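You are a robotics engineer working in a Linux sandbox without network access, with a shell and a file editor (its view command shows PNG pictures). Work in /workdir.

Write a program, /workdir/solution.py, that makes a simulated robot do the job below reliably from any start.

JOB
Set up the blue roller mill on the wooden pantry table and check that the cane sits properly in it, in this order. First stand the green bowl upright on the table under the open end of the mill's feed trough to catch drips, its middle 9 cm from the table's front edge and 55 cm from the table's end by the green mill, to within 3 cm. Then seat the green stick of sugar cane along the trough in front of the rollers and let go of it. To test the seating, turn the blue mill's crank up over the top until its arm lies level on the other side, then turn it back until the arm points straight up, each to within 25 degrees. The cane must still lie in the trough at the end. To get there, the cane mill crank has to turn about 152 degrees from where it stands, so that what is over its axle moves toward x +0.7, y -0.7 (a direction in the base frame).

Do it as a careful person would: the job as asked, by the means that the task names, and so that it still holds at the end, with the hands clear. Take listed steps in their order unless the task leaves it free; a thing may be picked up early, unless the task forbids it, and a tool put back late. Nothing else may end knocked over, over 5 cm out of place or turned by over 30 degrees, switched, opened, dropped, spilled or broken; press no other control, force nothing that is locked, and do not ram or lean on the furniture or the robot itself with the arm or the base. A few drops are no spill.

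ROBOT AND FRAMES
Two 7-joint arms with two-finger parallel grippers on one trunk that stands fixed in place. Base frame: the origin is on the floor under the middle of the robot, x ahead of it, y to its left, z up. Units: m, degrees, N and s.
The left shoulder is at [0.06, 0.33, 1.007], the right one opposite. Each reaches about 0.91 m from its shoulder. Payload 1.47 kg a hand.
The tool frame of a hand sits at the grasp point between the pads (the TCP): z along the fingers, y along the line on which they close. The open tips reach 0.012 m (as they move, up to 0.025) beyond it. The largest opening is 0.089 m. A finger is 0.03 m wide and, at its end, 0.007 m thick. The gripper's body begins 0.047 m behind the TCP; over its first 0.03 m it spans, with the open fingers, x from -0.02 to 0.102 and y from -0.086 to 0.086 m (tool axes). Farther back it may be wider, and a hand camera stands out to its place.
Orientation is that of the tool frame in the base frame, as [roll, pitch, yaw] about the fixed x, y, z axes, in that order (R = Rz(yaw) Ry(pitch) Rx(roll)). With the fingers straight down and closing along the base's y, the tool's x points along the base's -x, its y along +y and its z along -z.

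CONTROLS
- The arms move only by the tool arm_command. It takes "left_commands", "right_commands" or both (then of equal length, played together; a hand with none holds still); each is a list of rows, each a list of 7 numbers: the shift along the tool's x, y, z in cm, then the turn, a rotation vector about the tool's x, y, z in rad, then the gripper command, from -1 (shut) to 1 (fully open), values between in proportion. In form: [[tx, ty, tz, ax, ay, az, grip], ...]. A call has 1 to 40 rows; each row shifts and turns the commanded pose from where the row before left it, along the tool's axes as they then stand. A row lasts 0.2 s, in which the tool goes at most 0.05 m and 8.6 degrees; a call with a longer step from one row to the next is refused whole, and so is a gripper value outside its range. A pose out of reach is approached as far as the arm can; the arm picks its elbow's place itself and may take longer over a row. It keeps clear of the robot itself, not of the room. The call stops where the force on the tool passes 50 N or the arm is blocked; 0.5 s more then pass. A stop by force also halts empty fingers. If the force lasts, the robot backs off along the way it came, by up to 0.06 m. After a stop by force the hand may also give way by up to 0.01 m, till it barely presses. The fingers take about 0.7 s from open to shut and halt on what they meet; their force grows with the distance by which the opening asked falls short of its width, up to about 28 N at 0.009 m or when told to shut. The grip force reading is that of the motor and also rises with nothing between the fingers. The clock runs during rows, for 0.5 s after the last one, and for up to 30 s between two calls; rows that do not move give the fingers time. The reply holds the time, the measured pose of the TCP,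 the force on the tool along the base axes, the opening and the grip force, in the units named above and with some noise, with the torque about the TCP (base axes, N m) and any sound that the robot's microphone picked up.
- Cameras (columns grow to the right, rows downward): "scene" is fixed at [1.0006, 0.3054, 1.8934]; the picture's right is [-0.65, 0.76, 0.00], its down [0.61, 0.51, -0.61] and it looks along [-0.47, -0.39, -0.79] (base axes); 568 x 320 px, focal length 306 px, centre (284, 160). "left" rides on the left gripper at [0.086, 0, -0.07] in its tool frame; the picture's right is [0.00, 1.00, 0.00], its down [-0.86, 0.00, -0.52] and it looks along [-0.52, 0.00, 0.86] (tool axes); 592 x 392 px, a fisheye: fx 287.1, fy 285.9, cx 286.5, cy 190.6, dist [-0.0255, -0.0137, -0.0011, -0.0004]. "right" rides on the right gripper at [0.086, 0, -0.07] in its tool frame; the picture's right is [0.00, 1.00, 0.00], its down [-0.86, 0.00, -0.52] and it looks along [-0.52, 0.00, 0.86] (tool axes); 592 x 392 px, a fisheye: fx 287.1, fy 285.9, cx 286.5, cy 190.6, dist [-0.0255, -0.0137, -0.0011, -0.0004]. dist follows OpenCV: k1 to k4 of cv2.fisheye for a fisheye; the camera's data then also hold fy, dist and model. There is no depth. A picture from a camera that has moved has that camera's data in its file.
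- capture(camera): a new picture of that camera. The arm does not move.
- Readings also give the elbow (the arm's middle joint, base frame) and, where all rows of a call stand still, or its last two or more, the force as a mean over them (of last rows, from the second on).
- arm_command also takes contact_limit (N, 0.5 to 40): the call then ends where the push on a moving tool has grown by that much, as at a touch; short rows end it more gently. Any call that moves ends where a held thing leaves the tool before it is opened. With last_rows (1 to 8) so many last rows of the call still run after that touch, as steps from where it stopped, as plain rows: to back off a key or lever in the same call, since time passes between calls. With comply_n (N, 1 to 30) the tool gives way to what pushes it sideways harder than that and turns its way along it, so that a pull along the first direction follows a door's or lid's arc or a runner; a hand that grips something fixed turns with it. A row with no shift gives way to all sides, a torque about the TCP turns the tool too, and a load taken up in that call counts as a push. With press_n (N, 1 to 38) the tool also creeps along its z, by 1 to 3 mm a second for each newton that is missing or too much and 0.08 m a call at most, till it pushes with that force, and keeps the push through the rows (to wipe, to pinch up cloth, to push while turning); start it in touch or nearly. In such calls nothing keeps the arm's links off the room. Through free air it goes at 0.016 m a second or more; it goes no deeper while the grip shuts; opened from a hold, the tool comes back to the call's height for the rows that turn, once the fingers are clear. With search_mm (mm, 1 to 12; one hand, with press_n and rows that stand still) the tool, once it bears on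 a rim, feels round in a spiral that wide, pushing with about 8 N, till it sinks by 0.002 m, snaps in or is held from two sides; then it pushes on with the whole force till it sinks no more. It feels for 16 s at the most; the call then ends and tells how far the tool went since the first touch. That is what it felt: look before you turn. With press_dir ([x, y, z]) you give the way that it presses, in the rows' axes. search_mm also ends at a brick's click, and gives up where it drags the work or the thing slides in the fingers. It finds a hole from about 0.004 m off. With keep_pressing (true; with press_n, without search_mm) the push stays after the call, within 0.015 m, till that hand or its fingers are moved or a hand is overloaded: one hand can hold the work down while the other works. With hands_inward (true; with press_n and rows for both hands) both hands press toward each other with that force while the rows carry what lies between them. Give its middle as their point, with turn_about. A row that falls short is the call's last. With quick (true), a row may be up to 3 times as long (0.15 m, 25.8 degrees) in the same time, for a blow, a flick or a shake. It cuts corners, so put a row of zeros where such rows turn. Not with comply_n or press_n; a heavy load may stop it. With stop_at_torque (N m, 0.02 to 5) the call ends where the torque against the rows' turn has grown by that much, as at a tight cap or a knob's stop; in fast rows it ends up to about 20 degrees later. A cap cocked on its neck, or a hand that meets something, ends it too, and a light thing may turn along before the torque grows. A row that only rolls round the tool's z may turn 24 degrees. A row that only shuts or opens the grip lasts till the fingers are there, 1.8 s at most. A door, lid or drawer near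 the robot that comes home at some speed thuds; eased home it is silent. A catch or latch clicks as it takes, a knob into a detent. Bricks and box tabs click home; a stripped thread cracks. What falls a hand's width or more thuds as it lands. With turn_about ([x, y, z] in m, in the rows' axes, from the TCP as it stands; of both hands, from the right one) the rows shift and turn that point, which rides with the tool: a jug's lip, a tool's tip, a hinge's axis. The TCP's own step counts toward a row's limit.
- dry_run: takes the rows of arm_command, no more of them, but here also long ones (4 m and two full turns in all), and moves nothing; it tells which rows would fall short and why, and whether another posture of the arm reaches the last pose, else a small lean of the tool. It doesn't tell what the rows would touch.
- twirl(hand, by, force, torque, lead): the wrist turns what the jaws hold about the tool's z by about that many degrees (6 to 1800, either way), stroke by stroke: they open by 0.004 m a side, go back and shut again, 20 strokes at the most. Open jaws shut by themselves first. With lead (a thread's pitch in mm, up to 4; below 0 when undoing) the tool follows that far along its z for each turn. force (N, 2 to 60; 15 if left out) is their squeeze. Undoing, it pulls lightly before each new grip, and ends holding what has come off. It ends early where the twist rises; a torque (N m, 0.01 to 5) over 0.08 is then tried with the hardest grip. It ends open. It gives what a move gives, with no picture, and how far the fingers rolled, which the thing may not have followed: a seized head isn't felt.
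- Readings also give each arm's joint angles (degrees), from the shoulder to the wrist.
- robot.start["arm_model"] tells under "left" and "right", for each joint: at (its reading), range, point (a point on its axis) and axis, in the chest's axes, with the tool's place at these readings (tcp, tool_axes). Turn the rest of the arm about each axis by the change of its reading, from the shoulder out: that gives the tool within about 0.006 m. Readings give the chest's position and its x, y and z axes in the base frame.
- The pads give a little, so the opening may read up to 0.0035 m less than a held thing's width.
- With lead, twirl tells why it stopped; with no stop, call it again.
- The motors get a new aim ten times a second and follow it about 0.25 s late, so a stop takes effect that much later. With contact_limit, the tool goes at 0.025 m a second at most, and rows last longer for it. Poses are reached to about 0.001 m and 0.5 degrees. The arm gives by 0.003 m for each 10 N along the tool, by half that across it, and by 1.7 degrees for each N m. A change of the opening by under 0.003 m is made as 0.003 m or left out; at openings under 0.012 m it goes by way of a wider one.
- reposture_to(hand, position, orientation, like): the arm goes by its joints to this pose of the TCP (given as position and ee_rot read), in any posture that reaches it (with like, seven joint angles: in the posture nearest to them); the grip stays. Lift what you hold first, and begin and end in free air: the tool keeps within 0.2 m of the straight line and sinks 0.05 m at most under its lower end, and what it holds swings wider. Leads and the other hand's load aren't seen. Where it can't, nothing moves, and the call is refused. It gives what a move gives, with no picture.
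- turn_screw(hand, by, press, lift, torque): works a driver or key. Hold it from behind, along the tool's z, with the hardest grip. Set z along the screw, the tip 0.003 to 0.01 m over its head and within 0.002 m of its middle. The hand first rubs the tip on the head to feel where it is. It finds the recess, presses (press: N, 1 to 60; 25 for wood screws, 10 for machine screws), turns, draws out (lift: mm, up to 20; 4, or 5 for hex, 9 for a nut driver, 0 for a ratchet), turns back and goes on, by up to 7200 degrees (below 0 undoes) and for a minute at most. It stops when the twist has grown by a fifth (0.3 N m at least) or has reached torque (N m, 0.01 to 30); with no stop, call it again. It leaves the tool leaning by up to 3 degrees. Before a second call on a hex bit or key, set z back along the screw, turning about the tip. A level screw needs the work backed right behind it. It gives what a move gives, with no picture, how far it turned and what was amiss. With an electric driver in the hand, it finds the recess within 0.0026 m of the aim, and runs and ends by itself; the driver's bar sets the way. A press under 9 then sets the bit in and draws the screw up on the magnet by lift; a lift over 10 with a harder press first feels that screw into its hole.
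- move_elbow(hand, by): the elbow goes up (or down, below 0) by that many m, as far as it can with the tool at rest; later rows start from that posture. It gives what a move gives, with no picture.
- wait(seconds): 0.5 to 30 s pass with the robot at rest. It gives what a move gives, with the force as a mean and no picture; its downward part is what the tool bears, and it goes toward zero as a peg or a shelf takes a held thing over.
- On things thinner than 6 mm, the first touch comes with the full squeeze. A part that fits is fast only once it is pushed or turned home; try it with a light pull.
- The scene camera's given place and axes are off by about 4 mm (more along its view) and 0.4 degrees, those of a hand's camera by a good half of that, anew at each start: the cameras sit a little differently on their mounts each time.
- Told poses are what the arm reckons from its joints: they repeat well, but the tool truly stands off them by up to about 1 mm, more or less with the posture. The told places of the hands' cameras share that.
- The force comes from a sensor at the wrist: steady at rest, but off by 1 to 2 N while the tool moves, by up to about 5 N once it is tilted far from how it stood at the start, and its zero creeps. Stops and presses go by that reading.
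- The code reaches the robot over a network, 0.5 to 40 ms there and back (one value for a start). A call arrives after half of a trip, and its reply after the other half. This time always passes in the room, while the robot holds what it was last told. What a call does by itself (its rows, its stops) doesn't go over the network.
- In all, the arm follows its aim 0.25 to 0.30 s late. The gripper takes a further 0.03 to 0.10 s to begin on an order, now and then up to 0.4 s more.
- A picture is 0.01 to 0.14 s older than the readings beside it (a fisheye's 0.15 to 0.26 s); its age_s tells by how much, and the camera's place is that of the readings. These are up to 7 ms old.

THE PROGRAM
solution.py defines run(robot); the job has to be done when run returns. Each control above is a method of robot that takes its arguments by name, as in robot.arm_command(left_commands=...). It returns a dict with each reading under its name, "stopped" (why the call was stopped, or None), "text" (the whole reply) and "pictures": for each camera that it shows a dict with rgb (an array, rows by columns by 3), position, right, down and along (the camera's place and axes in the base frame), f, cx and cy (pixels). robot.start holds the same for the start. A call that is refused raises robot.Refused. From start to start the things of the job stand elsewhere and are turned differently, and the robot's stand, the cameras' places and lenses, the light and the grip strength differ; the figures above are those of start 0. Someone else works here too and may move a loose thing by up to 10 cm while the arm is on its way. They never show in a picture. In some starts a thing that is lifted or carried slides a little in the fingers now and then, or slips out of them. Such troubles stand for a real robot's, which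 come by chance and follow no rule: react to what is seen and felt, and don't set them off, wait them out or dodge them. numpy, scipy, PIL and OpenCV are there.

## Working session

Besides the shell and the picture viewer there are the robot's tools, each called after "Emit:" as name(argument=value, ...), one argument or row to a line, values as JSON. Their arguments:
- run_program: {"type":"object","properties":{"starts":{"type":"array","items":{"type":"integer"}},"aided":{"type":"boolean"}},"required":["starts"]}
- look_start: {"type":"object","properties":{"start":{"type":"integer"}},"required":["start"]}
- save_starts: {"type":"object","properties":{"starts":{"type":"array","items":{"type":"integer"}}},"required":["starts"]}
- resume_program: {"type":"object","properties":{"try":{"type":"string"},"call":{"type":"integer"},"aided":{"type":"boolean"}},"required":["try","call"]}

Start 0 reads:
clock: 0.0
left_position: [0.3269, 0.3292, 1.2297]
left_ee_rot: [-180.0, 0.1, 179.9]
left_wrist_force: [0.0, 0.0, 0.0]
left_moment: [0.0, 0.0, 0.0]
left_gripper_width: 0.0889
left_finger_force: 0.1
left_joint angles: [56.7, -39.0, -27.2, 99.3, -18.5, 115.1, -153.4]
left_elbow: [-0.0012, 0.467, 1.264]
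right_position: [0.2303, -0.2226, 1.3336]
right_ee_rot: [180.0, 0.0, -179.9]
right_wrist_force: [0.0, 0.0, 0.0]
right_moment: [0.0, 0.0, 0.0]
right_gripper_width: 0.0889
right_finger_force: 0.1
right_joint angles: [63.2, -27.0, -13.1, 73.3, -8.1, 132.8, -134.0]
right_elbow: [0.031, -0.4131, 1.291]
chest position: [0.0, 0.0001, 1.0069]
chest axes: [[1.0, 0.0004, 0.0], [-0.0004, 1.0, 0.0], [0.0, 0.0, 1.0]]
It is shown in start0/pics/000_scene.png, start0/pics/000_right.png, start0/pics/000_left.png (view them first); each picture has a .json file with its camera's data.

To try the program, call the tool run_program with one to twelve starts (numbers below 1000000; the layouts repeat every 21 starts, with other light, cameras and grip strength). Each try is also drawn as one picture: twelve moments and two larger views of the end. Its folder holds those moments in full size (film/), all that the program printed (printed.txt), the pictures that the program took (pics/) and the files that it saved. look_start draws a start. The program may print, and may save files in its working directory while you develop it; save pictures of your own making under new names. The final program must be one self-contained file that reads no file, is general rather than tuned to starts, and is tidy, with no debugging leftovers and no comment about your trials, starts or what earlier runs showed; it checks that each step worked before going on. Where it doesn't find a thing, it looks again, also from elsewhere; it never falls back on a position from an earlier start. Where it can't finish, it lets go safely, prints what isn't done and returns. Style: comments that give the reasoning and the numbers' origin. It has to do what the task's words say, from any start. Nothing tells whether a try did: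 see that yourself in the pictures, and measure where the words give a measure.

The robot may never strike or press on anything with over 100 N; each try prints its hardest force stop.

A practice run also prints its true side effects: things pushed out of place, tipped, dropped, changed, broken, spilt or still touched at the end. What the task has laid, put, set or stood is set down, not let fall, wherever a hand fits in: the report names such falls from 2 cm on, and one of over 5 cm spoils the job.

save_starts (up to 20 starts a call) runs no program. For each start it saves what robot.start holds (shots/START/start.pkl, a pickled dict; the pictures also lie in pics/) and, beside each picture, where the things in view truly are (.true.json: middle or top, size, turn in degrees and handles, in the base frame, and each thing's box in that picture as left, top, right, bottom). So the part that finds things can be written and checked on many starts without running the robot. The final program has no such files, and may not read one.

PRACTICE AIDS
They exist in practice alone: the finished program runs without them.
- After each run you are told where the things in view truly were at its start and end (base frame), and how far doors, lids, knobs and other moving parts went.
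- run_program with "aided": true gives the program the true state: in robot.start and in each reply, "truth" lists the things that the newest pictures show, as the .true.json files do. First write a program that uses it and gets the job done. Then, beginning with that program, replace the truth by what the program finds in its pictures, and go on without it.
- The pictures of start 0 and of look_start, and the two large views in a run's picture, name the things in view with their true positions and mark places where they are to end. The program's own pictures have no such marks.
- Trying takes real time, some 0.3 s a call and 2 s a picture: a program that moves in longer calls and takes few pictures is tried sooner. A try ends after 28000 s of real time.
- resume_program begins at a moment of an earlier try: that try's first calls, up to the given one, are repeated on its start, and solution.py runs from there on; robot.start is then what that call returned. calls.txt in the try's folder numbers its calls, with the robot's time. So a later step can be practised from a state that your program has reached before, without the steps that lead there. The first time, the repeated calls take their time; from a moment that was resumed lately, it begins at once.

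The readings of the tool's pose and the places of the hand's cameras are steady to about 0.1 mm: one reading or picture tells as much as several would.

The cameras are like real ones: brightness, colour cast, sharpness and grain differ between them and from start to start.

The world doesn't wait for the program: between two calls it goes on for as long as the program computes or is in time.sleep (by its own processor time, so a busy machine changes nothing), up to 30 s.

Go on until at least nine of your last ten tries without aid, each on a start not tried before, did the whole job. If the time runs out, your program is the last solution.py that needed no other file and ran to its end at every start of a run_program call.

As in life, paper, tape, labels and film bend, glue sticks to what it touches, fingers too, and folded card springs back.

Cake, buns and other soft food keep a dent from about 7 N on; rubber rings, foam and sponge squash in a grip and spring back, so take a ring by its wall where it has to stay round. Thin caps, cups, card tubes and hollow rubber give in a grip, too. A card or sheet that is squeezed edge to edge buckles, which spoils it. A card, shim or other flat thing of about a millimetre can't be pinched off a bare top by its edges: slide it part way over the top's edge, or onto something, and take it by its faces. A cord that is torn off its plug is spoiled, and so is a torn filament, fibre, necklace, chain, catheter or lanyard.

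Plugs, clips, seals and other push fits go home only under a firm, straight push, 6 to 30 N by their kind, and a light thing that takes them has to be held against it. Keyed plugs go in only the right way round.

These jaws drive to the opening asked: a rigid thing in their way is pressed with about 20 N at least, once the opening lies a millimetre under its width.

```bash
cd /workdir; ls -laR . | head -50; cat start0/pics/*.json; nproc; python3 -c "import cv2, numpy, scipy; print(cv2.__version__, numpy.__version__, scipy.__version__)"
```

```text
.:
total 16
drwxr-xr-x  4 agent agent 4096 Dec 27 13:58 .
drwxr-xr-x 22 root  root  4096 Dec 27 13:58 ..
drwxr-xr-x  2 agent agent 4096 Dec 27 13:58 pics
drwxr-xr-x  3 agent agent 4096 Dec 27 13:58 start0

./pics:
total 8
drwxr-xr-x 2 agent agent 4096 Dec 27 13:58 .
drwxr-xr-x 4 agent agent 4096 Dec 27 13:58 ..

./start0:
total 12
drwxr-xr-x 3 agent agent 4096 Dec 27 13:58 .
drwxr-xr-x 4 agent agent 4096 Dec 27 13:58 ..
drwxr-xr-x 2 agent agent 4096 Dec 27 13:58 pics

./start0/pics:
total 1064
drwxr-xr-x 2 agent agent   4096 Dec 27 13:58 .
drwxr-xr-x 3 agent agent   4096 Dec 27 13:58 ..
-rw-r--r-- 1 agent agent    276 Jan  1  1970 000_left.json
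-rw-r--r-- 1 agent agent 408157 Jan  1  1970 000_left.png
-rw-r--r-- 1 agent agent    277 Jan  1  1970 000_right.json
-rw-r--r-- 1 agent agent 353613 Jan  1  1970 000_right.png
-rw-r--r-- 1 agent agent    197 Jan  1  1970 000_scene.json
-rw-r--r-- 1 agent agent 299629 Jan  1  1970 000_scene.png
{"position": [0.2412, 0.3291, 1.2989], "right": [0.0026, 1.0, -0.0005], "down": [0.8557, -0.0019, 0.5175], "along": [0.5175, -0.0018, -0.8557], "f": 287.1, "cx": 286.5, "cy": 190.6, "fy": 285.9, "dist": [-0.0255, -0.0137, -0.0011, -0.0004], "model": "fisheye", "age_s": 0.168}{"position": [0.1445, -0.2236, 1.4039], "right": [-0.0005, 1.0, -0.0006], "down": [0.8561, 0.0007, 0.5169], "along": [0.5169, -0.0002, -0.8561], "f": 287.1, "cx": 286.5, "cy": 190.6, "fy": 285.9, "dist": [-0.0255, -0.0137, -0.0011, -0.0004], "model": "fisheye", "age_s": 0.218}{"position": [1.0006, 0.3054, 1.8934], "right": [-0.645, 0.7642, 0.0], "down": [0.6063, 0.5117, -0.6087], "along": [-0.4652, -0.3926, -0.7934], "f": 306.5, "cx": 284.0, "cy": 160.0, "age_s": 0.032}2
4.12.0 2.3.5 1.16.1
```

View /workdir/start0/pics/000_scene.png

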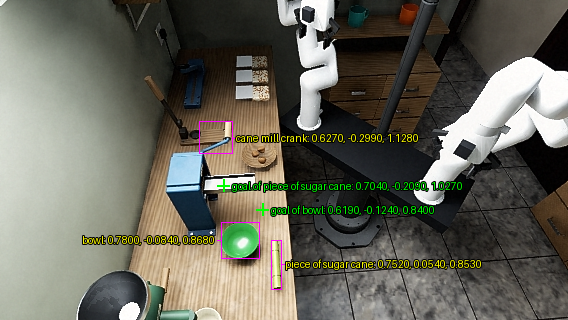

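View /workdir/start0/pics/000_right.png

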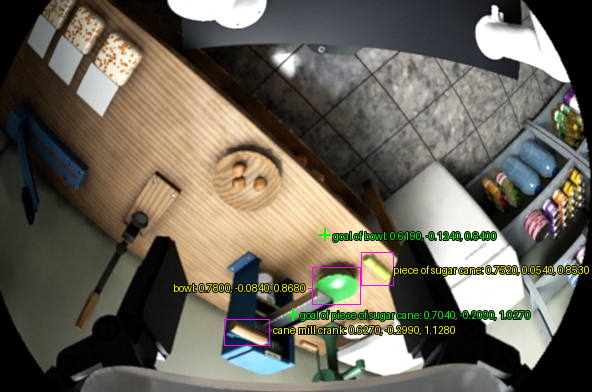

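View /workdir/start0/pics/000_left.png

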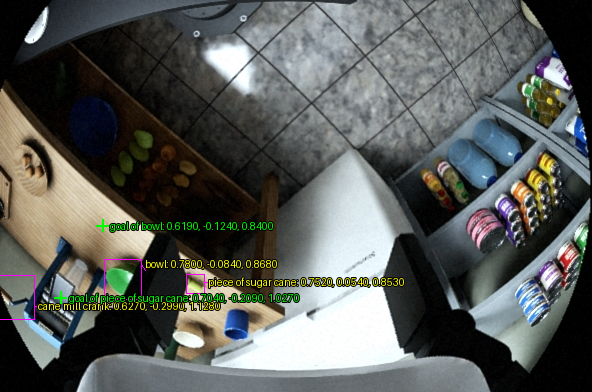

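Emit:
save_starts(
  starts=[0,1,2,3,4,5,6,7,8,9,10,11,12,13,14,15,16,17,18,19],
)

```text
shots/0: start.pkl, pics/000_scene.true.json, pics/000_right.true.json, pics/000_left.true.json
shots/1: start.pkl, pics/000_scene.true.json, pics/000_right.true.json, pics/000_left.true.json
shots/2: start.pkl, pics/000_scene.true.json, pics/000_right.true.json, pics/000_left.true.json
shots/3: start.pkl, pics/000_scene.true.json, pics/000_right.true.json, pics/000_left.true.json
shots/4: start.pkl, pics/000_scene.true.json, pics/000_right.true.json, pics/000_left.true.json
shots/5: start.pkl, pics/000_scene.true.json, pics/000_right.true.json, pics/000_left.true.json
shots/6: start.pkl, pics/000_scene.true.json, pics/000_right.true.json, pics/000_left.true.json
shots/7: start.pkl, pics/000_scene.true.json, pics/000_right.true.json, pics/000_left.true.json
shots/8: start.pkl, pics/000_scene.true.json, pics/000_right.true.json, pics/000_left.true.json
shots/9: start.pkl, pics/000_scene.true.json, pics/000_right.true.json, pics/000_left.true.json
shots/10: start.pkl, pics/000_scene.true.json, pics/000_right.true.json, pics/000_left.true.json
shots/11: start.pkl, pics/000_scene.true.json, pics/000_right.true.json, pics/000_left.true.json
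shots/12: start.pkl, pics/000_scene.true.json, pics/000_right.true.json, pics/000_left.true.json
shots/13: start.pkl, pics/000_scene.true.json, pics/000_right.true.json, pics/000_left.true.json
shots/14: start.pkl, pics/000_scene.true.json, pics/000_right.true.json, pics/000_left.true.json
shots/15: start.pkl, pics/000_scene.true.json, pics/000_right.true.json, pics/000_left.true.json
shots/16: start.pkl, pics/000_scene.true.json, pics/000_right.true.json, pics/000_left.true.json
shots/17: start.pkl, pics/000_scene.true.json, pics/000_right.true.json, pics/000_left.true.json
shots/18: start.pkl, pics/000_scene.true.json, pics/000_right.true.json, pics/000_left.true.json
shots/19: start.pkl, pics/000_scene.true.json, pics/000_right.true.json, pics/000_left.true.json
```

```bash
cd /workdir; ls -R shots | head -40; cat shots/0/pics/*true.json
```

```text
shots:
0
1
10
11
12
13
14
15
16
17
18
19
2
3
4
5
6
7
8
9

shots/0:
pics
start.pkl

shots/0/pics:
000_left.json
000_left.png
000_left.true.json
000_right.json
000_right.png
000_right.true.json
000_scene.json
000_scene.png
000_scene.true.json

shots/1:
pics
start.pkl
{"time_s": 0.0, "things": [{"name": "bowl", "centre": [0.78, -0.084, 0.868], "size": [0.13, 0.124, 0.056], "yaw": 138.0, "tilt": 0, "foot_top_z": [0.84, 0.896], "box": [104, 259, 141, 299]}, {"name": "pantry table", "top": [0.556, -0.457, 0.84], "size": [0.5, 1.6], "yaw": -45.0}, {"name": "piece of sugar cane", "centre": [0.752, 0.054, 0.853], "size": [0.16, 0.026, 0.026], "yaw": -135.0, "tilt": 11, "foot_top_z": [0.837, 0.868], "box": [186, 274, 204, 293]}, {"name": "cane mill trough", "top": [0.694, -0.198, 1.027], "size": [0.17, 0.048], "yaw": -45.0}, {"name": "cane mill crank", "centre": [0.627, -0.299, 1.128], "handles": [[0.594, -0.288, 1.144]], "moves":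 "turns", "axis": [0.71, 0.71, 0.0], "pivot": [0.728, -0.341, 1.074], "now": 118.0, "shut_open": [0.0, 360.0], "box": [-11, 275, 34, 319]}]}{"time_s": 0.0, "things": [{"name": "bowl", "centre": [0.78, -0.084, 0.868], "size": [0.13, 0.124, 0.056], "yaw": 138.0, "tilt": 0, "foot_top_z": [0.84, 0.896], "box": [312, 267, 360, 304]}, {"name": "pantry table", "top": [0.556, -0.457, 0.84], "size": [0.5, 1.6], "yaw": -45.0}, {"name": "piece of sugar cane", "centre": [0.752, 0.054, 0.853], "size": [0.16, 0.026, 0.026], "yaw": -135.0, "tilt": 11, "foot_top_z": [0.837, 0.868], "box": [361, 252, 393, 285]}, {"name": "cane mill trough", "top": [0.694, -0.198, 1.027], "size": [0.17, 0.048], "yaw": -45.0}, {"name": "cane mill crank", "centre": [0.627, -0.299, 1.128], "handles": [[0.594, -0.288, 1.144]], "moves": "turns", "axis": [0.71, 0.71, 0.0], "pivot": [0.728, -0.341, 1.074], "now": 118.0, "shut_open": [0.0, 360.0], "box": [224, 319, 269, 345]}]}{"time_s": 0.0, "things": [{"name": "bowl", "centre": [0.78, -0.084, 0.868], "size": [0.13, 0.124, 0.056], "yaw": 138.0, "tilt": 0, "foot_top_z": [0.84, 0.896], "box": [221, 222, 259, 258]}, {"name": "pantry table", "top": [0.556, -0.457, 0.84], "size": [0.5, 1.6], "yaw": -45.0}, {"name": "piece of sugar cane", "centre": [0.752, 0.054, 0.853], "size": [0.16, 0.026, 0.026], "yaw": -135.0, "tilt": 11, "foot_top_z": [0.837, 0.868], "box": [271, 240, 281, 289]}, {"name": "cane mill trough", "top": [0.694, -0.198, 1.027], "size": [0.17, 0.048], "yaw": -45.0}, {"name": "cane mill crank", "centre": [0.627, -0.299, 1.128], "handles": [[0.594, -0.288, 1.144]], "moves": "turns", "axis": [0.71, 0.71, 0.0], "pivot": [0.728, -0.341, 1.074], "now": 118.0, "shut_open": [0.0, 360.0], "box": [199, 121, 232, 153]}]}
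```

Emit:
save_starts(
  starts=[20,21,22,23,24,25,26,27,28,29,30,31,32,33,34,35,36,37,38,39],
)

```text
shots/20: start.pkl, pics/000_scene.true.json, pics/000_right.true.json, pics/000_left.true.json
shots/21: start.pkl, pics/000_scene.true.json, pics/000_right.true.json, pics/000_left.true.json
shots/22: start.pkl, pics/000_scene.true.json, pics/000_right.true.json, pics/000_left.true.json
shots/23: start.pkl, pics/000_scene.true.json, pics/000_right.true.json, pics/000_left.true.json
shots/24: start.pkl, pics/000_scene.true.json, pics/000_right.true.json, pics/000_left.true.json
shots/25: start.pkl, pics/000_scene.true.json, pics/000_right.true.json, pics/000_left.true.json
shots/26: start.pkl, pics/000_scene.true.json, pics/000_right.true.json, pics/000_left.true.json
shots/27: start.pkl, pics/000_scene.true.json, pics/000_right.true.json, pics/000_left.true.json
shots/28: start.pkl, pics/000_scene.true.json, pics/000_right.true.json, pics/000_left.true.json
shots/29: start.pkl, pics/000_scene.true.json, pics/000_right.true.json, pics/000_left.true.json
shots/30: start.pkl, pics/000_scene.true.json, pics/000_right.true.json, pics/000_left.true.json
shots/31: start.pkl, pics/000_scene.true.json, pics/000_right.true.json, pics/000_left.true.json
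shots/32: start.pkl, pics/000_scene.true.json, pics/000_right.true.json, pics/000_left.true.json
shots/33: start.pkl, pics/000_scene.true.json, pics/000_right.true.json, pics/000_left.true.json
shots/34: start.pkl, pics/000_scene.true.json, pics/000_right.true.json, pics/000_left.true.json
shots/35: start.pkl, pics/000_scene.true.json, pics/000_right.true.json, pics/000_left.true.json
shots/36: start.pkl, pics/000_scene.true.json, pics/000_right.true.json, pics/000_left.true.json
shots/37: start.pkl, pics/000_scene.true.json, pics/000_right.true.json, pics/000_left.true.json
shots/38: start.pkl, pics/000_scene.true.json, pics/000_right.true.json, pics/000_left.true.json
shots/39: start.pkl, pics/000_scene.true.json, pics/000_right.true.json, pics/000_left.true.json
```

```bash
cd /workdir; cat > show.py <<'E'
import json,pickle,numpy as np
for s in range(23):
    try: d=pickle.load(open(f'shots/{s}/start.pkl','rb'))
    except: continue
    th={}
    for c in ['scene','left','right']:
        for t in json.load(open(f'shots/{s}/pics/000_{c}.true.json'))['things']: th.setdefault(t['name'],t)
    print('---',s, 'L',d['left_position'],'R',d['right_position'],'chest',d['chest position'], 'cam',np.round(d['pictures']['scene']['position'],2), round(d['pictures']['scene']['f']))
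    for n,t in th.items():
        print('  ',n,{k:v for k,v in t.items() if k not in('name','box','shut_open','moves')})
E
python3 show.py; python3 -c "
import pickle
d=pickle.load(open('shots/0/start.pkl','rb'))
for k,v in d.items():
    if k!='pictures': print(k,repr(v))
print({k:{a:(b.shape if a=='rgb' else b) for a,b in v.items()} for k,v in d['pictures'].items()})
"
```

```text
--- 0 L [0.3269, 0.3292, 1.2297] R [0.2303, -0.2226, 1.3336] chest [0.0, 0.0001, 1.0069] cam [1.   0.31 1.89] 306
   bowl {'centre': [0.78, -0.084, 0.868], 'size': [0.13, 0.124, 0.056], 'yaw': 138.0, 'tilt': 0, 'foot_top_z': [0.84, 0.896]}
   pantry table {'top': [0.556, -0.457, 0.84], 'size': [0.5, 1.6], 'yaw': -45.0}
   piece of sugar cane {'centre': [0.752, 0.054, 0.853], 'size': [0.16, 0.026, 0.026], 'yaw': -135.0, 'tilt': 11, 'foot_top_z': [0.837, 0.868]}
   cane mill trough {'top': [0.694, -0.198, 1.027], 'size': [0.17, 0.048], 'yaw': -45.0}
   cane mill crank {'centre': [0.627, -0.299, 1.128], 'handles': [[0.594, -0.288, 1.144]], 'axis': [0.71, 0.71, 0.0], 'pivot': [0.728, -0.341, 1.074], 'now': 118.0}
--- 1 L [0.3269, 0.3301, 1.2297] R [0.244, -0.2073, 1.3336] chest [0.0001, 0.0, 1.0071] cam [0.61 0.52 1.89] 302
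   bowl {'centre': [0.858, -0.062, 0.868], 'size': [0.13, 0.124, 0.056], 'yaw': 125.0, 'tilt': 0, 'foot_top_z': [0.84, 0.896]}
   pantry table {'top': [0.556, -0.457, 0.84], 'size': [0.5, 1.6], 'yaw': -45.0}
   piece of sugar cane {'centre': [0.752, 0.054, 0.853], 'size': [0.16, 0.026, 0.026], 'yaw': -135.0, 'tilt': 11, 'foot_top_z': [0.837, 0.868]}
   cane mill trough {'top': [0.694, -0.198, 1.027], 'size': [0.17, 0.048], 'yaw': -45.0}
   cane mill crank {'centre': [0.627, -0.299, 1.128], 'handles': [[0.594, -0.288, 1.144]], 'axis': [0.71, 0.71, 0.0], 'pivot': [0.728, -0.341, 1.074], 'now': 118.0}
--- 2 L [0.4341, 0.3306, 1.2292] R [0.2302, -0.2228, 1.3337] chest [0.0, 0.0, 1.0072] cam [ 0.03 -0.7   1.66] 440
   bowl {'centre': [0.827, -0.077, 0.868], 'size': [0.13, 0.124, 0.056], 'yaw': -78.0, 'tilt': 0, 'foot_top_z': [0.84, 0.896]}
   pantry table {'top': [0.52, -0.492, 0.84], 'size': [0.5, 1.6], 'yaw': -45.0}
   piece of sugar cane {'centre': [0.717, 0.019, 0.853], 'size': [0.16, 0.026, 0.026], 'yaw': -135.0, 'tilt': 11, 'foot_top_z': [0.837, 0.868]}
   cane mill trough {'top': [0.658, -0.234, 1.027], 'size': [0.17, 0.048], 'yaw': -45.0}
   cane mill crank {'centre': [0.592, -0.334, 1.128], 'handles': [[0.558, -0.324, 1.144]], 'axis': [0.71, 0.71, 0.0], 'pivot': [0.692, -0.377, 1.074], 'now': 118.0}
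--- 3 L [0.3272, 0.33, 1.2293] R [0.2437, -0.2078, 1.334] chest [0.0, 0.0001, 1.007] cam [0.84 0.68 1.62] 311
   bowl {'centre': [0.799, -0.12, 0.868], 'size': [0.13, 0.124, 0.056], 'yaw': -146.0, 'tilt': 0, 'foot_top_z': [0.84, 0.896]}
   pantry table {'top': [0.52, -0.492, 0.84], 'size': [0.5, 1.6], 'yaw': -45.0}
   piece of sugar cane {'centre': [0.717, 0.019, 0.853], 'size': [0.16, 0.026, 0.026], 'yaw': -135.0, 'tilt': 11, 'foot_top_z': [0.837, 0.868]}
   cane mill trough {'top': [0.658, -0.234, 1.027], 'size': [0.17, 0.048], 'yaw': -45.0}
   cane mill crank {'centre': [0.592, -0.334, 1.128], 'handles': [[0.558, -0.324, 1.144]], 'axis': [0.71, 0.71, 0.0], 'pivot': [0.692, -0.377, 1.074], 'now': 118.0}
--- 4 L [0.3269, 0.3302, 1.2296] R [0.2088, -0.2436, 1.3614] chest [-0.0002, 0.0, 1.0071] cam [0.87 0.87 1.94] 418
   bowl {'centre': [0.808, -0.099, 0.868], 'size': [0.13, 0.124, 0.056], 'yaw': 55.0, 'tilt': 0, 'foot_top_z': [0.84, 0.896]}
   pantry table {'top': [0.52, -0.492, 0.84], 'size': [0.5, 1.6], 'yaw': -45.0}
   piece of sugar cane {'centre': [0.717, 0.019, 0.853], 'size': [0.16, 0.026, 0.026], 'yaw': -135.0, 'tilt': 11, 'foot_top_z': [0.837, 0.868]}
   cane mill trough {'top': [0.658, -0.234, 1.027], 'size': [0.17, 0.048], 'yaw': -45.0}
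   cane mill crank {'centre': [0.592, -0.334, 1.128], 'handles': [[0.558, -0.324, 1.144]], 'axis': [0.71, 0.71, 0.0], 'pivot': [0.692, -0.377, 1.074], 'now': 118.0}
--- 5 L [0.3264, 0.3299, 1.2294] R [0.1951, -0.2543, 1.334] chest [0.0002, 0.0001, 1.0071] cam [1.02 0.22 1.88] 321
   bowl {'centre': [0.75, -0.143, 0.868], 'size': [0.13, 0.124, 0.056], 'yaw': 139.0, 'tilt': 0, 'foot_top_z': [0.84, 0.896]}
   pantry table {'top': [0.485, -0.527, 0.84], 'size': [0.5, 1.6], 'yaw': -45.0}
   piece of sugar cane {'centre': [0.681, -0.016, 0.853], 'size': [0.16, 0.026, 0.026], 'yaw': -135.0, 'tilt': 11, 'foot_top_z': [0.837, 0.868]}
   cane mill trough {'top': [0.623, -0.269, 1.027], 'size': [0.17, 0.048], 'yaw': -45.0}
   cane mill crank {'centre': [0.557, -0.37, 1.128], 'handles': [[0.523, -0.359, 1.144]], 'axis': [0.71, 0.71, 0.0], 'pivot': [0.657, -0.412, 1.074], 'now': 118.0}
--- 6 L [0.4334, 0.3298, 1.2292] R [0.2278, -0.2256, 1.3339] chest [0.0001, -0.0, 1.0071] cam [1.26 0.22 1.68] 301
   bowl {'centre': [0.81, -0.089, 0.868], 'size': [0.13, 0.124, 0.056], 'yaw': -118.0, 'tilt': 0, 'foot_top_z': [0.84, 0.896]}
   pantry table {'top': [0.556, -0.457, 0.84], 'size': [0.5, 1.6], 'yaw': -45.0}
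   piece of sugar cane {'centre': [0.752, 0.054, 0.853], 'size': [0.16, 0.026, 0.026], 'yaw': -135.0, 'tilt': 11, 'foot_top_z': [0.837, 0.868]}
   cane mill trough {'top': [0.694, -0.199, 1.027], 'size': [0.17, 0.048], 'yaw': -45.0}
   cane mill crank {'centre': [0.627, -0.299, 1.128], 'handles': [[0.594, -0.288, 1.144]], 'axis': [0.71, 0.71, 0.0], 'pivot': [0.728, -0.342, 1.074], 'now': 118.0}
--- 7 L [0.3268, 0.3303, 1.2297] R [0.2007, -0.2499, 1.334] chest [0.0001, -0.0, 1.007] cam [1.42 0.46 1.94] 431
   bowl {'centre': [0.765, -0.181, 0.868], 'size': [0.13, 0.124, 0.056], 'yaw': 154.0, 'tilt': 0, 'foot_top_z': [0.84, 0.896]}
   pantry table {'top': [0.556, -0.527, 0.84], 'size': [0.5, 1.6], 'yaw': -45.0}
   piece of sugar cane {'centre': [0.752, -0.016, 0.853], 'size': [0.16, 0.026, 0.026], 'yaw': -135.0, 'tilt': 11, 'foot_top_z': [0.837, 0.868]}
   cane mill trough {'top': [0.694, -0.269, 1.027], 'size': [0.17, 0.048], 'yaw': -45.0}
   cane mill crank {'centre': [0.627, -0.37, 1.128], 'handles': [[0.594, -0.359, 1.144]], 'axis': [0.71, 0.71, 0.0], 'pivot': [0.728, -0.412, 1.074], 'now': 118.0}
--- 8 L [0.3272, 0.3307, 1.2298] R [0.1811, -0.2642, 1.334] chest [0.0001, 0.0001, 1.007] cam [1.12 0.29 1.72] 315
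   bowl {'centre': [0.749, -0.217, 0.868], 'size': [0.13, 0.124, 0.056], 'yaw': 1.0, 'tilt': 0, 'foot_top_z': [0.84, 0.896]}
   pantry table {'top': [0.45, -0.563, 0.84], 'size': [0.5, 1.6], 'yaw': -45.0}
   piece of sugar cane {'centre': [0.646, -0.052, 0.853], 'size': [0.16, 0.026, 0.026], 'yaw': -135.0, 'tilt': 11, 'foot_top_z': [0.837, 0.868]}
   cane mill trough {'top': [0.588, -0.305, 1.027], 'size': [0.17, 0.048], 'yaw': -45.0}
   cane mill crank {'centre': [0.521, -0.405, 1.128], 'handles': [[0.488, -0.394, 1.144]], 'axis': [0.71, 0.71, 0.0], 'pivot': [0.622, -0.447, 1.074], 'now': 118.0}
--- 9 L [0.3261, 0.3303, 1.2297] R [0.2347, -0.2177, 1.3336] chest [0.0001, 0.0001, 1.007] cam [1.12 0.2  1.85] 305
   bowl {'centre': [0.786, -0.074, 0.868], 'size': [0.13, 0.124, 0.056], 'yaw': 161.0, 'tilt': 0, 'foot_top_z': [0.84, 0.896]}
   pantry table {'top': [0.521, -0.492, 0.84], 'size': [0.5, 1.6], 'yaw': -45.0}
   piece of sugar cane {'centre': [0.717, 0.019, 0.853], 'size': [0.16, 0.026, 0.026], 'yaw': -135.0, 'tilt': 11, 'foot_top_z': [0.837, 0.868]}
   cane mill trough {'top': [0.658, -0.234, 1.027], 'size': [0.17, 0.048], 'yaw': -45.0}
   cane mill crank {'centre': [0.592, -0.334, 1.128], 'handles': [[0.558, -0.323, 1.144]], 'axis': [0.71, 0.71, 0.0], 'pivot': [0.692, -0.377, 1.074], 'now': 118.0}
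--- 10 L [0.3273, 0.3294, 1.2296] R [0.2022, -0.2478, 1.3341] chest [0.0, 0.0001, 1.0072] cam [ 1.08 -0.08  1.92] 349
   bowl {'centre': [0.785, -0.193, 0.868], 'size': [0.13, 0.124, 0.056], 'yaw': -81.0, 'tilt': 0, 'foot_top_z': [0.84, 0.896]}
   pantry table {'top': [0.45, -0.563, 0.84], 'size': [0.5, 1.6], 'yaw': -45.0}
   piece of sugar cane {'centre': [0.646, -0.052, 0.853], 'size': [0.16, 0.026, 0.026], 'yaw': -135.0, 'tilt': 11, 'foot_top_z': [0.837, 0.868]}
   cane mill trough {'top': [0.588, -0.305, 1.027], 'size': [0.17, 0.048], 'yaw': -45.0}
   cane mill crank {'centre': [0.521, -0.405, 1.128], 'handles': [[0.488, -0.394, 1.144]], 'axis': [0.71, 0.71, 0.0], 'pivot': [0.622, -0.447, 1.074], 'now': 118.0}
--- 11 L [0.4341, 0.3305, 1.2297] R [0.2169, -0.2357, 1.334] chest [0.0001, 0.0, 1.0069] cam [1.02 0.55 1.61] 294
   bowl {'centre': [0.82, -0.045, 0.868], 'size': [0.13, 0.124, 0.056], 'yaw': 146.0, 'tilt': 0, 'foot_top_z': [0.84, 0.896]}
   pantry table {'top': [0.52, -0.492, 0.84], 'size': [0.5, 1.6], 'yaw': -45.0}
   piece of sugar cane {'centre': [0.717, 0.019, 0.853], 'size': [0.16, 0.026, 0.026], 'yaw': -135.0, 'tilt': 11, 'foot_top_z': [0.837, 0.868]}
   cane mill trough {'top': [0.658, -0.234, 1.027], 'size': [0.17, 0.048], 'yaw': -45.0}
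   cane mill crank {'centre': [0.592, -0.334, 1.128], 'handles': [[0.558, -0.324, 1.144]], 'axis': [0.71, 0.71, 0.0], 'pivot': [0.692, -0.377, 1.074], 'now': 118.0}
--- 12 L [0.3268, 0.33, 1.2294] R [0.2023, -0.2487, 1.355] chest [0.0001, -0.0, 1.0072] cam [ 0.06 -0.4   1.93] 415
   bowl {'centre': [0.779, -0.076, 0.868], 'size': [0.13, 0.124, 0.056], 'yaw': -43.0, 'tilt': 0, 'foot_top_z': [0.84, 0.896]}
   pantry table {'top': [0.52, -0.492, 0.84], 'size': [0.5, 1.6], 'yaw': -45.0}
   piece of sugar cane {'centre': [0.717, 0.019, 0.853], 'size': [0.16, 0.026, 0.026], 'yaw': -135.0, 'tilt': 11, 'foot_top_z': [0.837, 0.868]}
   cane mill trough {'top': [0.658, -0.234, 1.027], 'size': [0.17, 0.048], 'yaw': -45.0}
   cane mill crank {'centre': [0.592, -0.334, 1.128], 'handles': [[0.558, -0.324, 1.144]], 'axis': [0.71, 0.71, 0.0], 'pivot': [0.692, -0.377, 1.074], 'now': 118.0}
--- 13 L [0.434, 0.3298, 1.2299] R [0.2122, -0.2399, 1.3341] chest [-0.0001, 0.0002, 1.0072] cam [1.14 0.22 1.83] 335
   bowl {'centre': [0.76, -0.258, 0.868], 'size': [0.13, 0.124, 0.056], 'yaw': -161.0, 'tilt': 0, 'foot_top_z': [0.84, 0.896]}
   pantry table {'top': [0.45, -0.634, 0.84], 'size': [0.5, 1.6], 'yaw': -45.0}
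   piece of sugar cane {'centre': [0.646, -0.123, 0.853], 'size': [0.16, 0.026, 0.026], 'yaw': -135.0, 'tilt': 11, 'foot_top_z': [0.837, 0.868]}
   cane mill trough {'top': [0.588, -0.375, 1.027], 'size': [0.17, 0.048], 'yaw': -45.0}
   cane mill crank {'centre': [0.521, -0.476, 1.128], 'handles': [[0.488, -0.465, 1.144]], 'axis': [0.71, 0.71, 0.0], 'pivot': [0.622, -0.518, 1.074], 'now': 118.0}
--- 14 L [0.3269, 0.3296, 1.2294] R [0.2087, -0.243, 1.3339] chest [-0.0001, 0.0, 1.007] cam [ 1.18 -0.19  1.87] 365
   bowl {'centre': [0.473, -0.694, 0.868], 'size': [0.13, 0.124, 0.056], 'yaw': -21.0, 'tilt': 0, 'foot_top_z': [0.84, 0.896]}
   pantry table {'top': [0.02, -0.716, 0.84], 'size': [0.5, 1.6], 'yaw': -90.0}
   piece of sugar cane {'centre': [0.52, -0.493, 0.853], 'size': [0.16, 0.026, 0.026], 'yaw': -180.0, 'tilt': 11, 'foot_top_z': [0.837, 0.868]}
   cane mill trough {'top': [0.3, -0.631, 1.027], 'size': [0.17, 0.048], 'yaw': -90.0}
   cane mill crank {'centre': [0.182, -0.655, 1.128], 'handles': [[0.166, -0.624, 1.144]], 'axis': [1.0, 0.0, 0.0], 'pivot': [0.223, -0.756, 1.074], 'now': 118.0}
--- 15 L [0.327, 0.33, 1.2294] R [0.1761, -0.2678, 1.334] chest [-0.0001, 0.0001, 1.0071] cam [1.16 0.31 1.66] 316
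   bowl {'centre': [0.767, -0.184, 0.868], 'size': [0.13, 0.124, 0.056], 'yaw': -140.0, 'tilt': 0, 'foot_top_z': [0.84, 0.896]}
   pantry table {'top': [0.45, -0.563, 0.84], 'size': [0.5, 1.6], 'yaw': -45.0}
   piece of sugar cane {'centre': [0.646, -0.052, 0.853], 'size': [0.16, 0.026, 0.026], 'yaw': -135.0, 'tilt': 11, 'foot_top_z': [0.837, 0.868]}
   cane mill trough {'top': [0.588, -0.305, 1.027], 'size': [0.17, 0.048], 'yaw': -45.0}
   cane mill crank {'centre': [0.521, -0.405, 1.128], 'handles': [[0.488, -0.394, 1.144]], 'axis': [0.71, 0.71, 0.0], 'pivot': [0.622, -0.447, 1.074], 'now': 118.0}
--- 16 L [0.3272, 0.3295, 1.2294] R [0.231, -0.2228, 1.334] chest [0.0, -0.0001, 1.007] cam [1.04 0.49 2.2 ] 435
   bowl {'centre': [0.781, -0.091, 0.868], 'size': [0.13, 0.124, 0.056], 'yaw': 120.0, 'tilt': 0, 'foot_top_z': [0.84, 0.896]}
   pantry table {'top': [0.52, -0.492, 0.84], 'size': [0.5, 1.6], 'yaw': -45.0}
   piece of sugar cane {'centre': [0.717, 0.019, 0.853], 'size': [0.16, 0.026, 0.026], 'yaw': -135.0, 'tilt': 11, 'foot_top_z': [0.837, 0.868]}
   cane mill trough {'top': [0.658, -0.234, 1.027], 'size': [0.17, 0.048], 'yaw': -45.0}
   cane mill crank {'centre': [0.592, -0.334, 1.128], 'handles': [[0.558, -0.324, 1.144]], 'axis': [0.71, 0.71, 0.0], 'pivot': [0.692, -0.377, 1.074], 'now': 118.0}
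--- 17 L [0.3273, 0.3307, 1.2294] R [0.2234, -0.2291, 1.3334] chest [-0.0001, -0.0003, 1.007] cam [0.7  0.59 1.79] 310
   bowl {'centre': [0.836, -0.096, 0.868], 'size': [0.13, 0.124, 0.056], 'yaw': 155.0, 'tilt': 0, 'foot_top_z': [0.84, 0.896]}
   pantry table {'top': [0.521, -0.492, 0.84], 'size': [0.5, 1.6], 'yaw': -45.0}
   piece of sugar cane {'centre': [0.717, 0.019, 0.853], 'size': [0.16, 0.026, 0.026], 'yaw': -135.0, 'tilt': 11, 'foot_top_z': [0.837, 0.868]}
   cane mill trough {'top': [0.658, -0.234, 1.027], 'size': [0.17, 0.048], 'yaw': -45.0}
   cane mill crank {'centre': [0.592, -0.334, 1.128], 'handles': [[0.558, -0.323, 1.144]], 'axis': [0.71, 0.71, 0.0], 'pivot': [0.692, -0.377, 1.074], 'now': 118.0}
--- 18 L [0.3267, 0.3301, 1.2304] R [0.2325, -0.2203, 1.3338] chest [-0.0001, 0.0, 1.0069] cam [1.27 0.57 1.99] 428
   bowl {'centre': [0.759, -0.145, 0.868], 'size': [0.13, 0.124, 0.056], 'yaw': -77.0, 'tilt': 0, 'foot_top_z': [0.84, 0.896]}
   pantry table {'top': [0.521, -0.492, 0.84], 'size': [0.5, 1.6], 'yaw': -45.0}
   piece of sugar cane {'centre': [0.717, 0.019, 0.853], 'size': [0.16, 0.026, 0.026], 'yaw': -135.0, 'tilt': 11, 'foot_top_z': [0.837, 0.868]}
   cane mill trough {'top': [0.658, -0.234, 1.027], 'size': [0.17, 0.048], 'yaw': -45.0}
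   cane mill crank {'centre': [0.592, -0.334, 1.128], 'handles': [[0.558, -0.323, 1.144]], 'axis': [0.71, 0.71, 0.0], 'pivot': [0.692, -0.377, 1.074], 'now': 118.0}
--- 19 L [0.327, 0.3299, 1.2298] R [0.2191, -0.2342, 1.3332] chest [-0.0001, -0.0, 1.0071] cam [ 1.04 -0.05  1.95] 367
   bowl {'centre': [0.653, -0.229, 0.868], 'size': [0.13, 0.124, 0.056], 'yaw': -61.0, 'tilt': 0, 'foot_top_z': [0.84, 0.896]}
   pantry table {'top': [0.45, -0.563, 0.84], 'size': [0.5, 1.6], 'yaw': -45.0}
   piece of sugar cane {'centre': [0.646, -0.052, 0.853], 'size': [0.16, 0.026, 0.026], 'yaw': -135.0, 'tilt': 11, 'foot_top_z': [0.837, 0.868]}
   cane mill trough {'top': [0.588, -0.305, 1.027], 'size': [0.17, 0.048], 'yaw': -45.0}
   cane mill crank {'centre': [0.521, -0.405, 1.128], 'handles': [[0.488, -0.394, 1.144]], 'axis': [0.71, 0.71, 0.0], 'pivot': [0.622, -0.447, 1.074], 'now': 118.0}
--- 20 L [0.3268, 0.3303, 1.2295] R [0.2301, -0.2229, 1.3338] chest [0.0, 0.0, 1.0071] cam [0.93 0.59 1.78] 310
   bowl {'centre': [0.903, -0.05, 0.868], 'size': [0.13, 0.124, 0.056], 'yaw': 156.0, 'tilt': 0, 'foot_top_z': [0.84, 0.896]}
   pantry table {'top': [0.556, -0.457, 0.84], 'size': [0.5, 1.6], 'yaw': -45.0}
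   piece of sugar cane {'centre': [0.752, 0.054, 0.853], 'size': [0.16, 0.026, 0.026], 'yaw': -135.0, 'tilt': 11, 'foot_top_z': [0.837, 0.868]}
   cane mill trough {'top': [0.694, -0.198, 1.027], 'size': [0.17, 0.048], 'yaw': -45.0}
   cane mill crank {'centre': [0.627, -0.299, 1.128], 'handles': [[0.594, -0.288, 1.144]], 'axis': [0.71, 0.71, 0.0], 'pivot': [0.728, -0.341, 1.074], 'now': 118.0}
--- 21 L [0.327, 0.3303, 1.2292] R [0.2266, -0.2262, 1.334] chest [0.0001, -0.0, 1.0069] cam [1.06 0.14 1.92] 311
   bowl {'centre': [0.78, -0.084, 0.868], 'size': [0.13, 0.124, 0.056], 'yaw': 138.0, 'tilt': 0, 'foot_top_z': [0.84, 0.896]}
   pantry table {'top': [0.556, -0.457, 0.84], 'size': [0.5, 1.6], 'yaw': -45.0}
   piece of sugar cane {'centre': [0.752, 0.054, 0.853], 'size': [0.16, 0.026, 0.026], 'yaw': -135.0, 'tilt': 11, 'foot_top_z': [0.837, 0.868]}
   cane mill trough {'top': [0.694, -0.199, 1.027], 'size': [0.17, 0.048], 'yaw': -45.0}
   cane mill crank {'centre': [0.627, -0.299, 1.128], 'handles': [[0.594, -0.288, 1.144]], 'axis': [0.71, 0.71, 0.0], 'pivot': [0.728, -0.342, 1.074], 'now': 118.0}
--- 22 L [0.327, 0.3302, 1.2296] R [0.2423, -0.2094, 1.3339] chest [0.0001, 0.0, 1.0069] cam [0.75 0.46 1.92] 312
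   bowl {'centre': [0.858, -0.062, 0.868], 'size': [0.13, 0.124, 0.056], 'yaw': 125.0, 'tilt': 0, 'foot_top_z': [0.84, 0.896]}
   pantry table {'top': [0.556, -0.457, 0.84], 'size': [0.5, 1.6], 'yaw': -45.0}
   piece of sugar cane {'centre': [0.752, 0.054, 0.853], 'size': [0.16, 0.026, 0.026], 'yaw': -135.0, 'tilt': 11, 'foot_top_z': [0.837, 0.868]}
   cane mill trough {'top': [0.694, -0.198, 1.027], 'size': [0.17, 0.048], 'yaw': -45.0}
   cane mill crank {'centre': [0.627, -0.299, 1.128], 'handles': [[0.594, -0.288, 1.144]], 'axis': [0.71, 0.71, 0.0], 'pivot': [0.728, -0.341, 1.074], 'now': 118.0}
stopped None
text 'clock: 0.0\nleft_position: [0.3269, 0.3292, 1.2297]\nleft_ee_rot: [-180.0, 0.1, 179.9]\nleft_wrist_force: [0.0, 0.0, 0.0]\nleft_moment: [0.0, 0.0, 0.0]\nleft_gripper_width: 0.0889\nleft_finger_force: 0.1\nleft_joint angles: [56.7, -39.0, -27.2, 99.3, -18.5, 115.1, -153.4]\nleft_elbow: [-0.0012, 0.467, 1.264]\nright_position: [0.2303, -0.2226, 1.3336]\nright_ee_rot: [180.0, 0.0, -179.9]\nright_wrist_force: [0.0, 0.0, 0.0]\nright_moment: [0.0, 0.0, 0.0]\nright_gripper_width: 0.0889\nright_finger_force: 0.1\nright_joint angles: [63.2, -27.0, -13.1, 73.3, -8.1, 132.8, -134.0]\nright_elbow: [0.031, -0.4131, 1.291]\nchest position: [0.0, 0.0001, 1.0069]\nchest axes: [[1.0, 0.0004, 0.0], [-0.0004, 1.0, 0.0], [0.0, 0.0, 1.0]]'
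clock 0.0
left_position [0.3269, 0.3292, 1.2297]
left_ee_rot [-180.0, 0.1, 179.9]
left_wrist_force [0.0, 0.0, 0.0]
left_moment [0.0, 0.0, 0.0]
left_gripper_width 0.0889
left_finger_force 0.1
left_joint angles [56.7, -39.0, -27.2, 99.3, -18.5, 115.1, -153.4]
left_elbow [-0.0012, 0.467, 1.264]
right_position [0.2303, -0.2226, 1.3336]
right_ee_rot [180.0, 0.0, -179.9]
right_wrist_force [0.0, 0.0, 0.0]
right_moment [0.0, 0.0, 0.0]
right_gripper_width 0.0889
right_finger_force 0.1
right_joint angles [63.2, -27.0, -13.1, 73.3, -8.1, 132.8, -134.0]
right_elbow [0.031, -0.4131, 1.291]
chest position [0.0, 0.0001, 1.0069]
chest axes [[1.0, 0.0004, 0.0], [-0.0004, 1.0, 0.0], [0.0, 0.0, 1.0]]
arm_model {'left': {'at': [56.68, -38.98, -27.25, 99.34, -18.55, 115.11, -153.36], 'range': [[-175.0, 175.0], [-116.0, 118.0], [-175.0, 175.0], [-3.0, 181.0], [-175.0, 175.0], [-95.0, 178.0], [-175.0, 175.0]], 'point': [[0.06, 0.33, 0.0], [0.06, 0.33, 0.0], [-0.0412, 0.484, 0.2278], [-0.0012, 0.4669, 0.2571], [0.2587, 0.3636, 0.4694], [0.2587, 0.3636, 0.4694], [0.3267, 0.3293, 0.3725]], 'axis': [[0.0, 0.0, -1.0], [0.8356, 0.5493, 0.0], [0.3456, -0.5256, -0.7774], [0.5474, 0.7858, -0.288], [-0.8082, 0.407, -0.4257], [0.4498, 0.8931, -0.0001], [-0.0014, 0.0008, 1.0]], 'slides': [False, False, False, False, False, False, False], 'tcp': [0.3269, 0.3292, 0.2227], 'tool_axes': [[-1.0, 0.0016, -0.0014], [0.0016, 1.0, -0.0008], [0.0014, -0.0008, -1.0]]}, 'right': {'at': [63.24, -26.95, -13.06, 73.27, -8.08, 132.79, -134.02], 'range': [[-175.0, 175.0], [-116.0, 118.0], [-175.0, 175.0], [-3.0, 181.0], [-175.0, 175.0], [-95.0, 178.0], [-175.0, 175.0]], 'point': [[0.06, -0.33, 0.0], [0.06, -0.33, 0.0], [0.0002, -0.4486, 0.2612], [0.0313, -0.4132, 0.2844], [0.1772, -0.2772, 0.5734], [0.1772, -0.2772, 0.5734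], [0.23, -0.2226, 0.4764]], 'axis': [[0.0, 0.0, 1.0], [-0.8929, 0.4502, 0.0], [-0.2041, -0.4047, 0.8914], [-0.7792, 0.6184, 0.1024], [0.5088, 0.5286, 0.6795], [-0.72, 0.694, -0.0007], [0.0007, -0.0003, -1.0]], 'slides': [False, False, False, False, False, False, False], 'tcp': [0.2301, -0.2226, 0.3266], 'tool_axes': [[-1.0, -0.0014, -0.0007], [-0.0014, 1.0, -0.0003], [0.0007, -0.0003, -1.0]]}}
{'scene': {'position': array([1.0006, 0.3054, 1.8934]), 'right': array([-0.645 ,  0.7642,  0.    ]), 'down': array([ 0.6063,  0.5117, -0.6087]), 'along': array([-0.4652, -0.3926, -0.7934]), 'f': 306.5, 'cx': 284.0, 'cy': 160.0, 'age_s': 0.032, 'rgb': (320, 568, 3)}, 'right': {'position': array([ 0.1445, -0.2236,  1.4039]), 'right': array([-5.e-04,  1.e+00, -6.e-04]), 'down': array([8.561e-01, 7.000e-04, 5.169e-01]), 'along': array([ 5.169e-01, -2.000e-04, -8.561e-01]), 'f': 287.1, 'cx': 286.5, 'cy': 190.6, 'fy': 285.9, 'dist': array([-0.0255, -0.0137, -0.0011, -0.0004]), 'model': 'fisheye', 'age_s': 0.218, 'rgb': (392, 592, 3)}, 'left': {'position': array([0.2412, 0.3291, 1.2989]), 'right': array([ 2.6e-03,  1.0e+00, -5.0e-04]), 'down': array([ 0.8557, -0.0019,  0.5175]), 'along': array([ 0.5175, -0.0018, -0.8557]), 'f': 287.1, 'cx': 286.5, 'cy': 190.6, 'fy': 285.9, 'dist': array([-0.0255, -0.0137, -0.0011, -0.0004]), 'model': 'fisheye', 'age_s': 0.168, 'rgb': (392, 592, 3)}}
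```

```bash
cd /workdir; cat > mont.py <<'E'
import pickle,numpy as np,cv2,sys
def mont(ims,cols):
    h=max(i.shape[0] for i in ims);w=max(i.shape[1] for i in ims)
    rows=(len(ims)+cols-1)//cols
    out=np.zeros((rows*h,cols*w,3),np.uint8)
    for k,i in enumerate(ims):
        r,c=divmod(k,cols); out[r*h:r*h+i.shape[0],c*w:c*w+i.shape[1]]=i
    return out
if __name__=='__main__':
  for name,rng in (('a',range(0,12)),('b',range(12,24))):
    ims=[]
    for s in rng:
        d=pickle.load(open(f'shots/{s}/start.pkl','rb'))
        im=d['pictures']['scene']['rgb'][:,:,::-1].copy()
        cv2.putText(im,str(s),(5,20),0,0.7,(0,255,255),2)
        ims.append(im)
    cv2.imwrite(f'/tmp/m_{name}.png',mont(ims,3))
E
python3 mont.py
```

```text
(no output)
```

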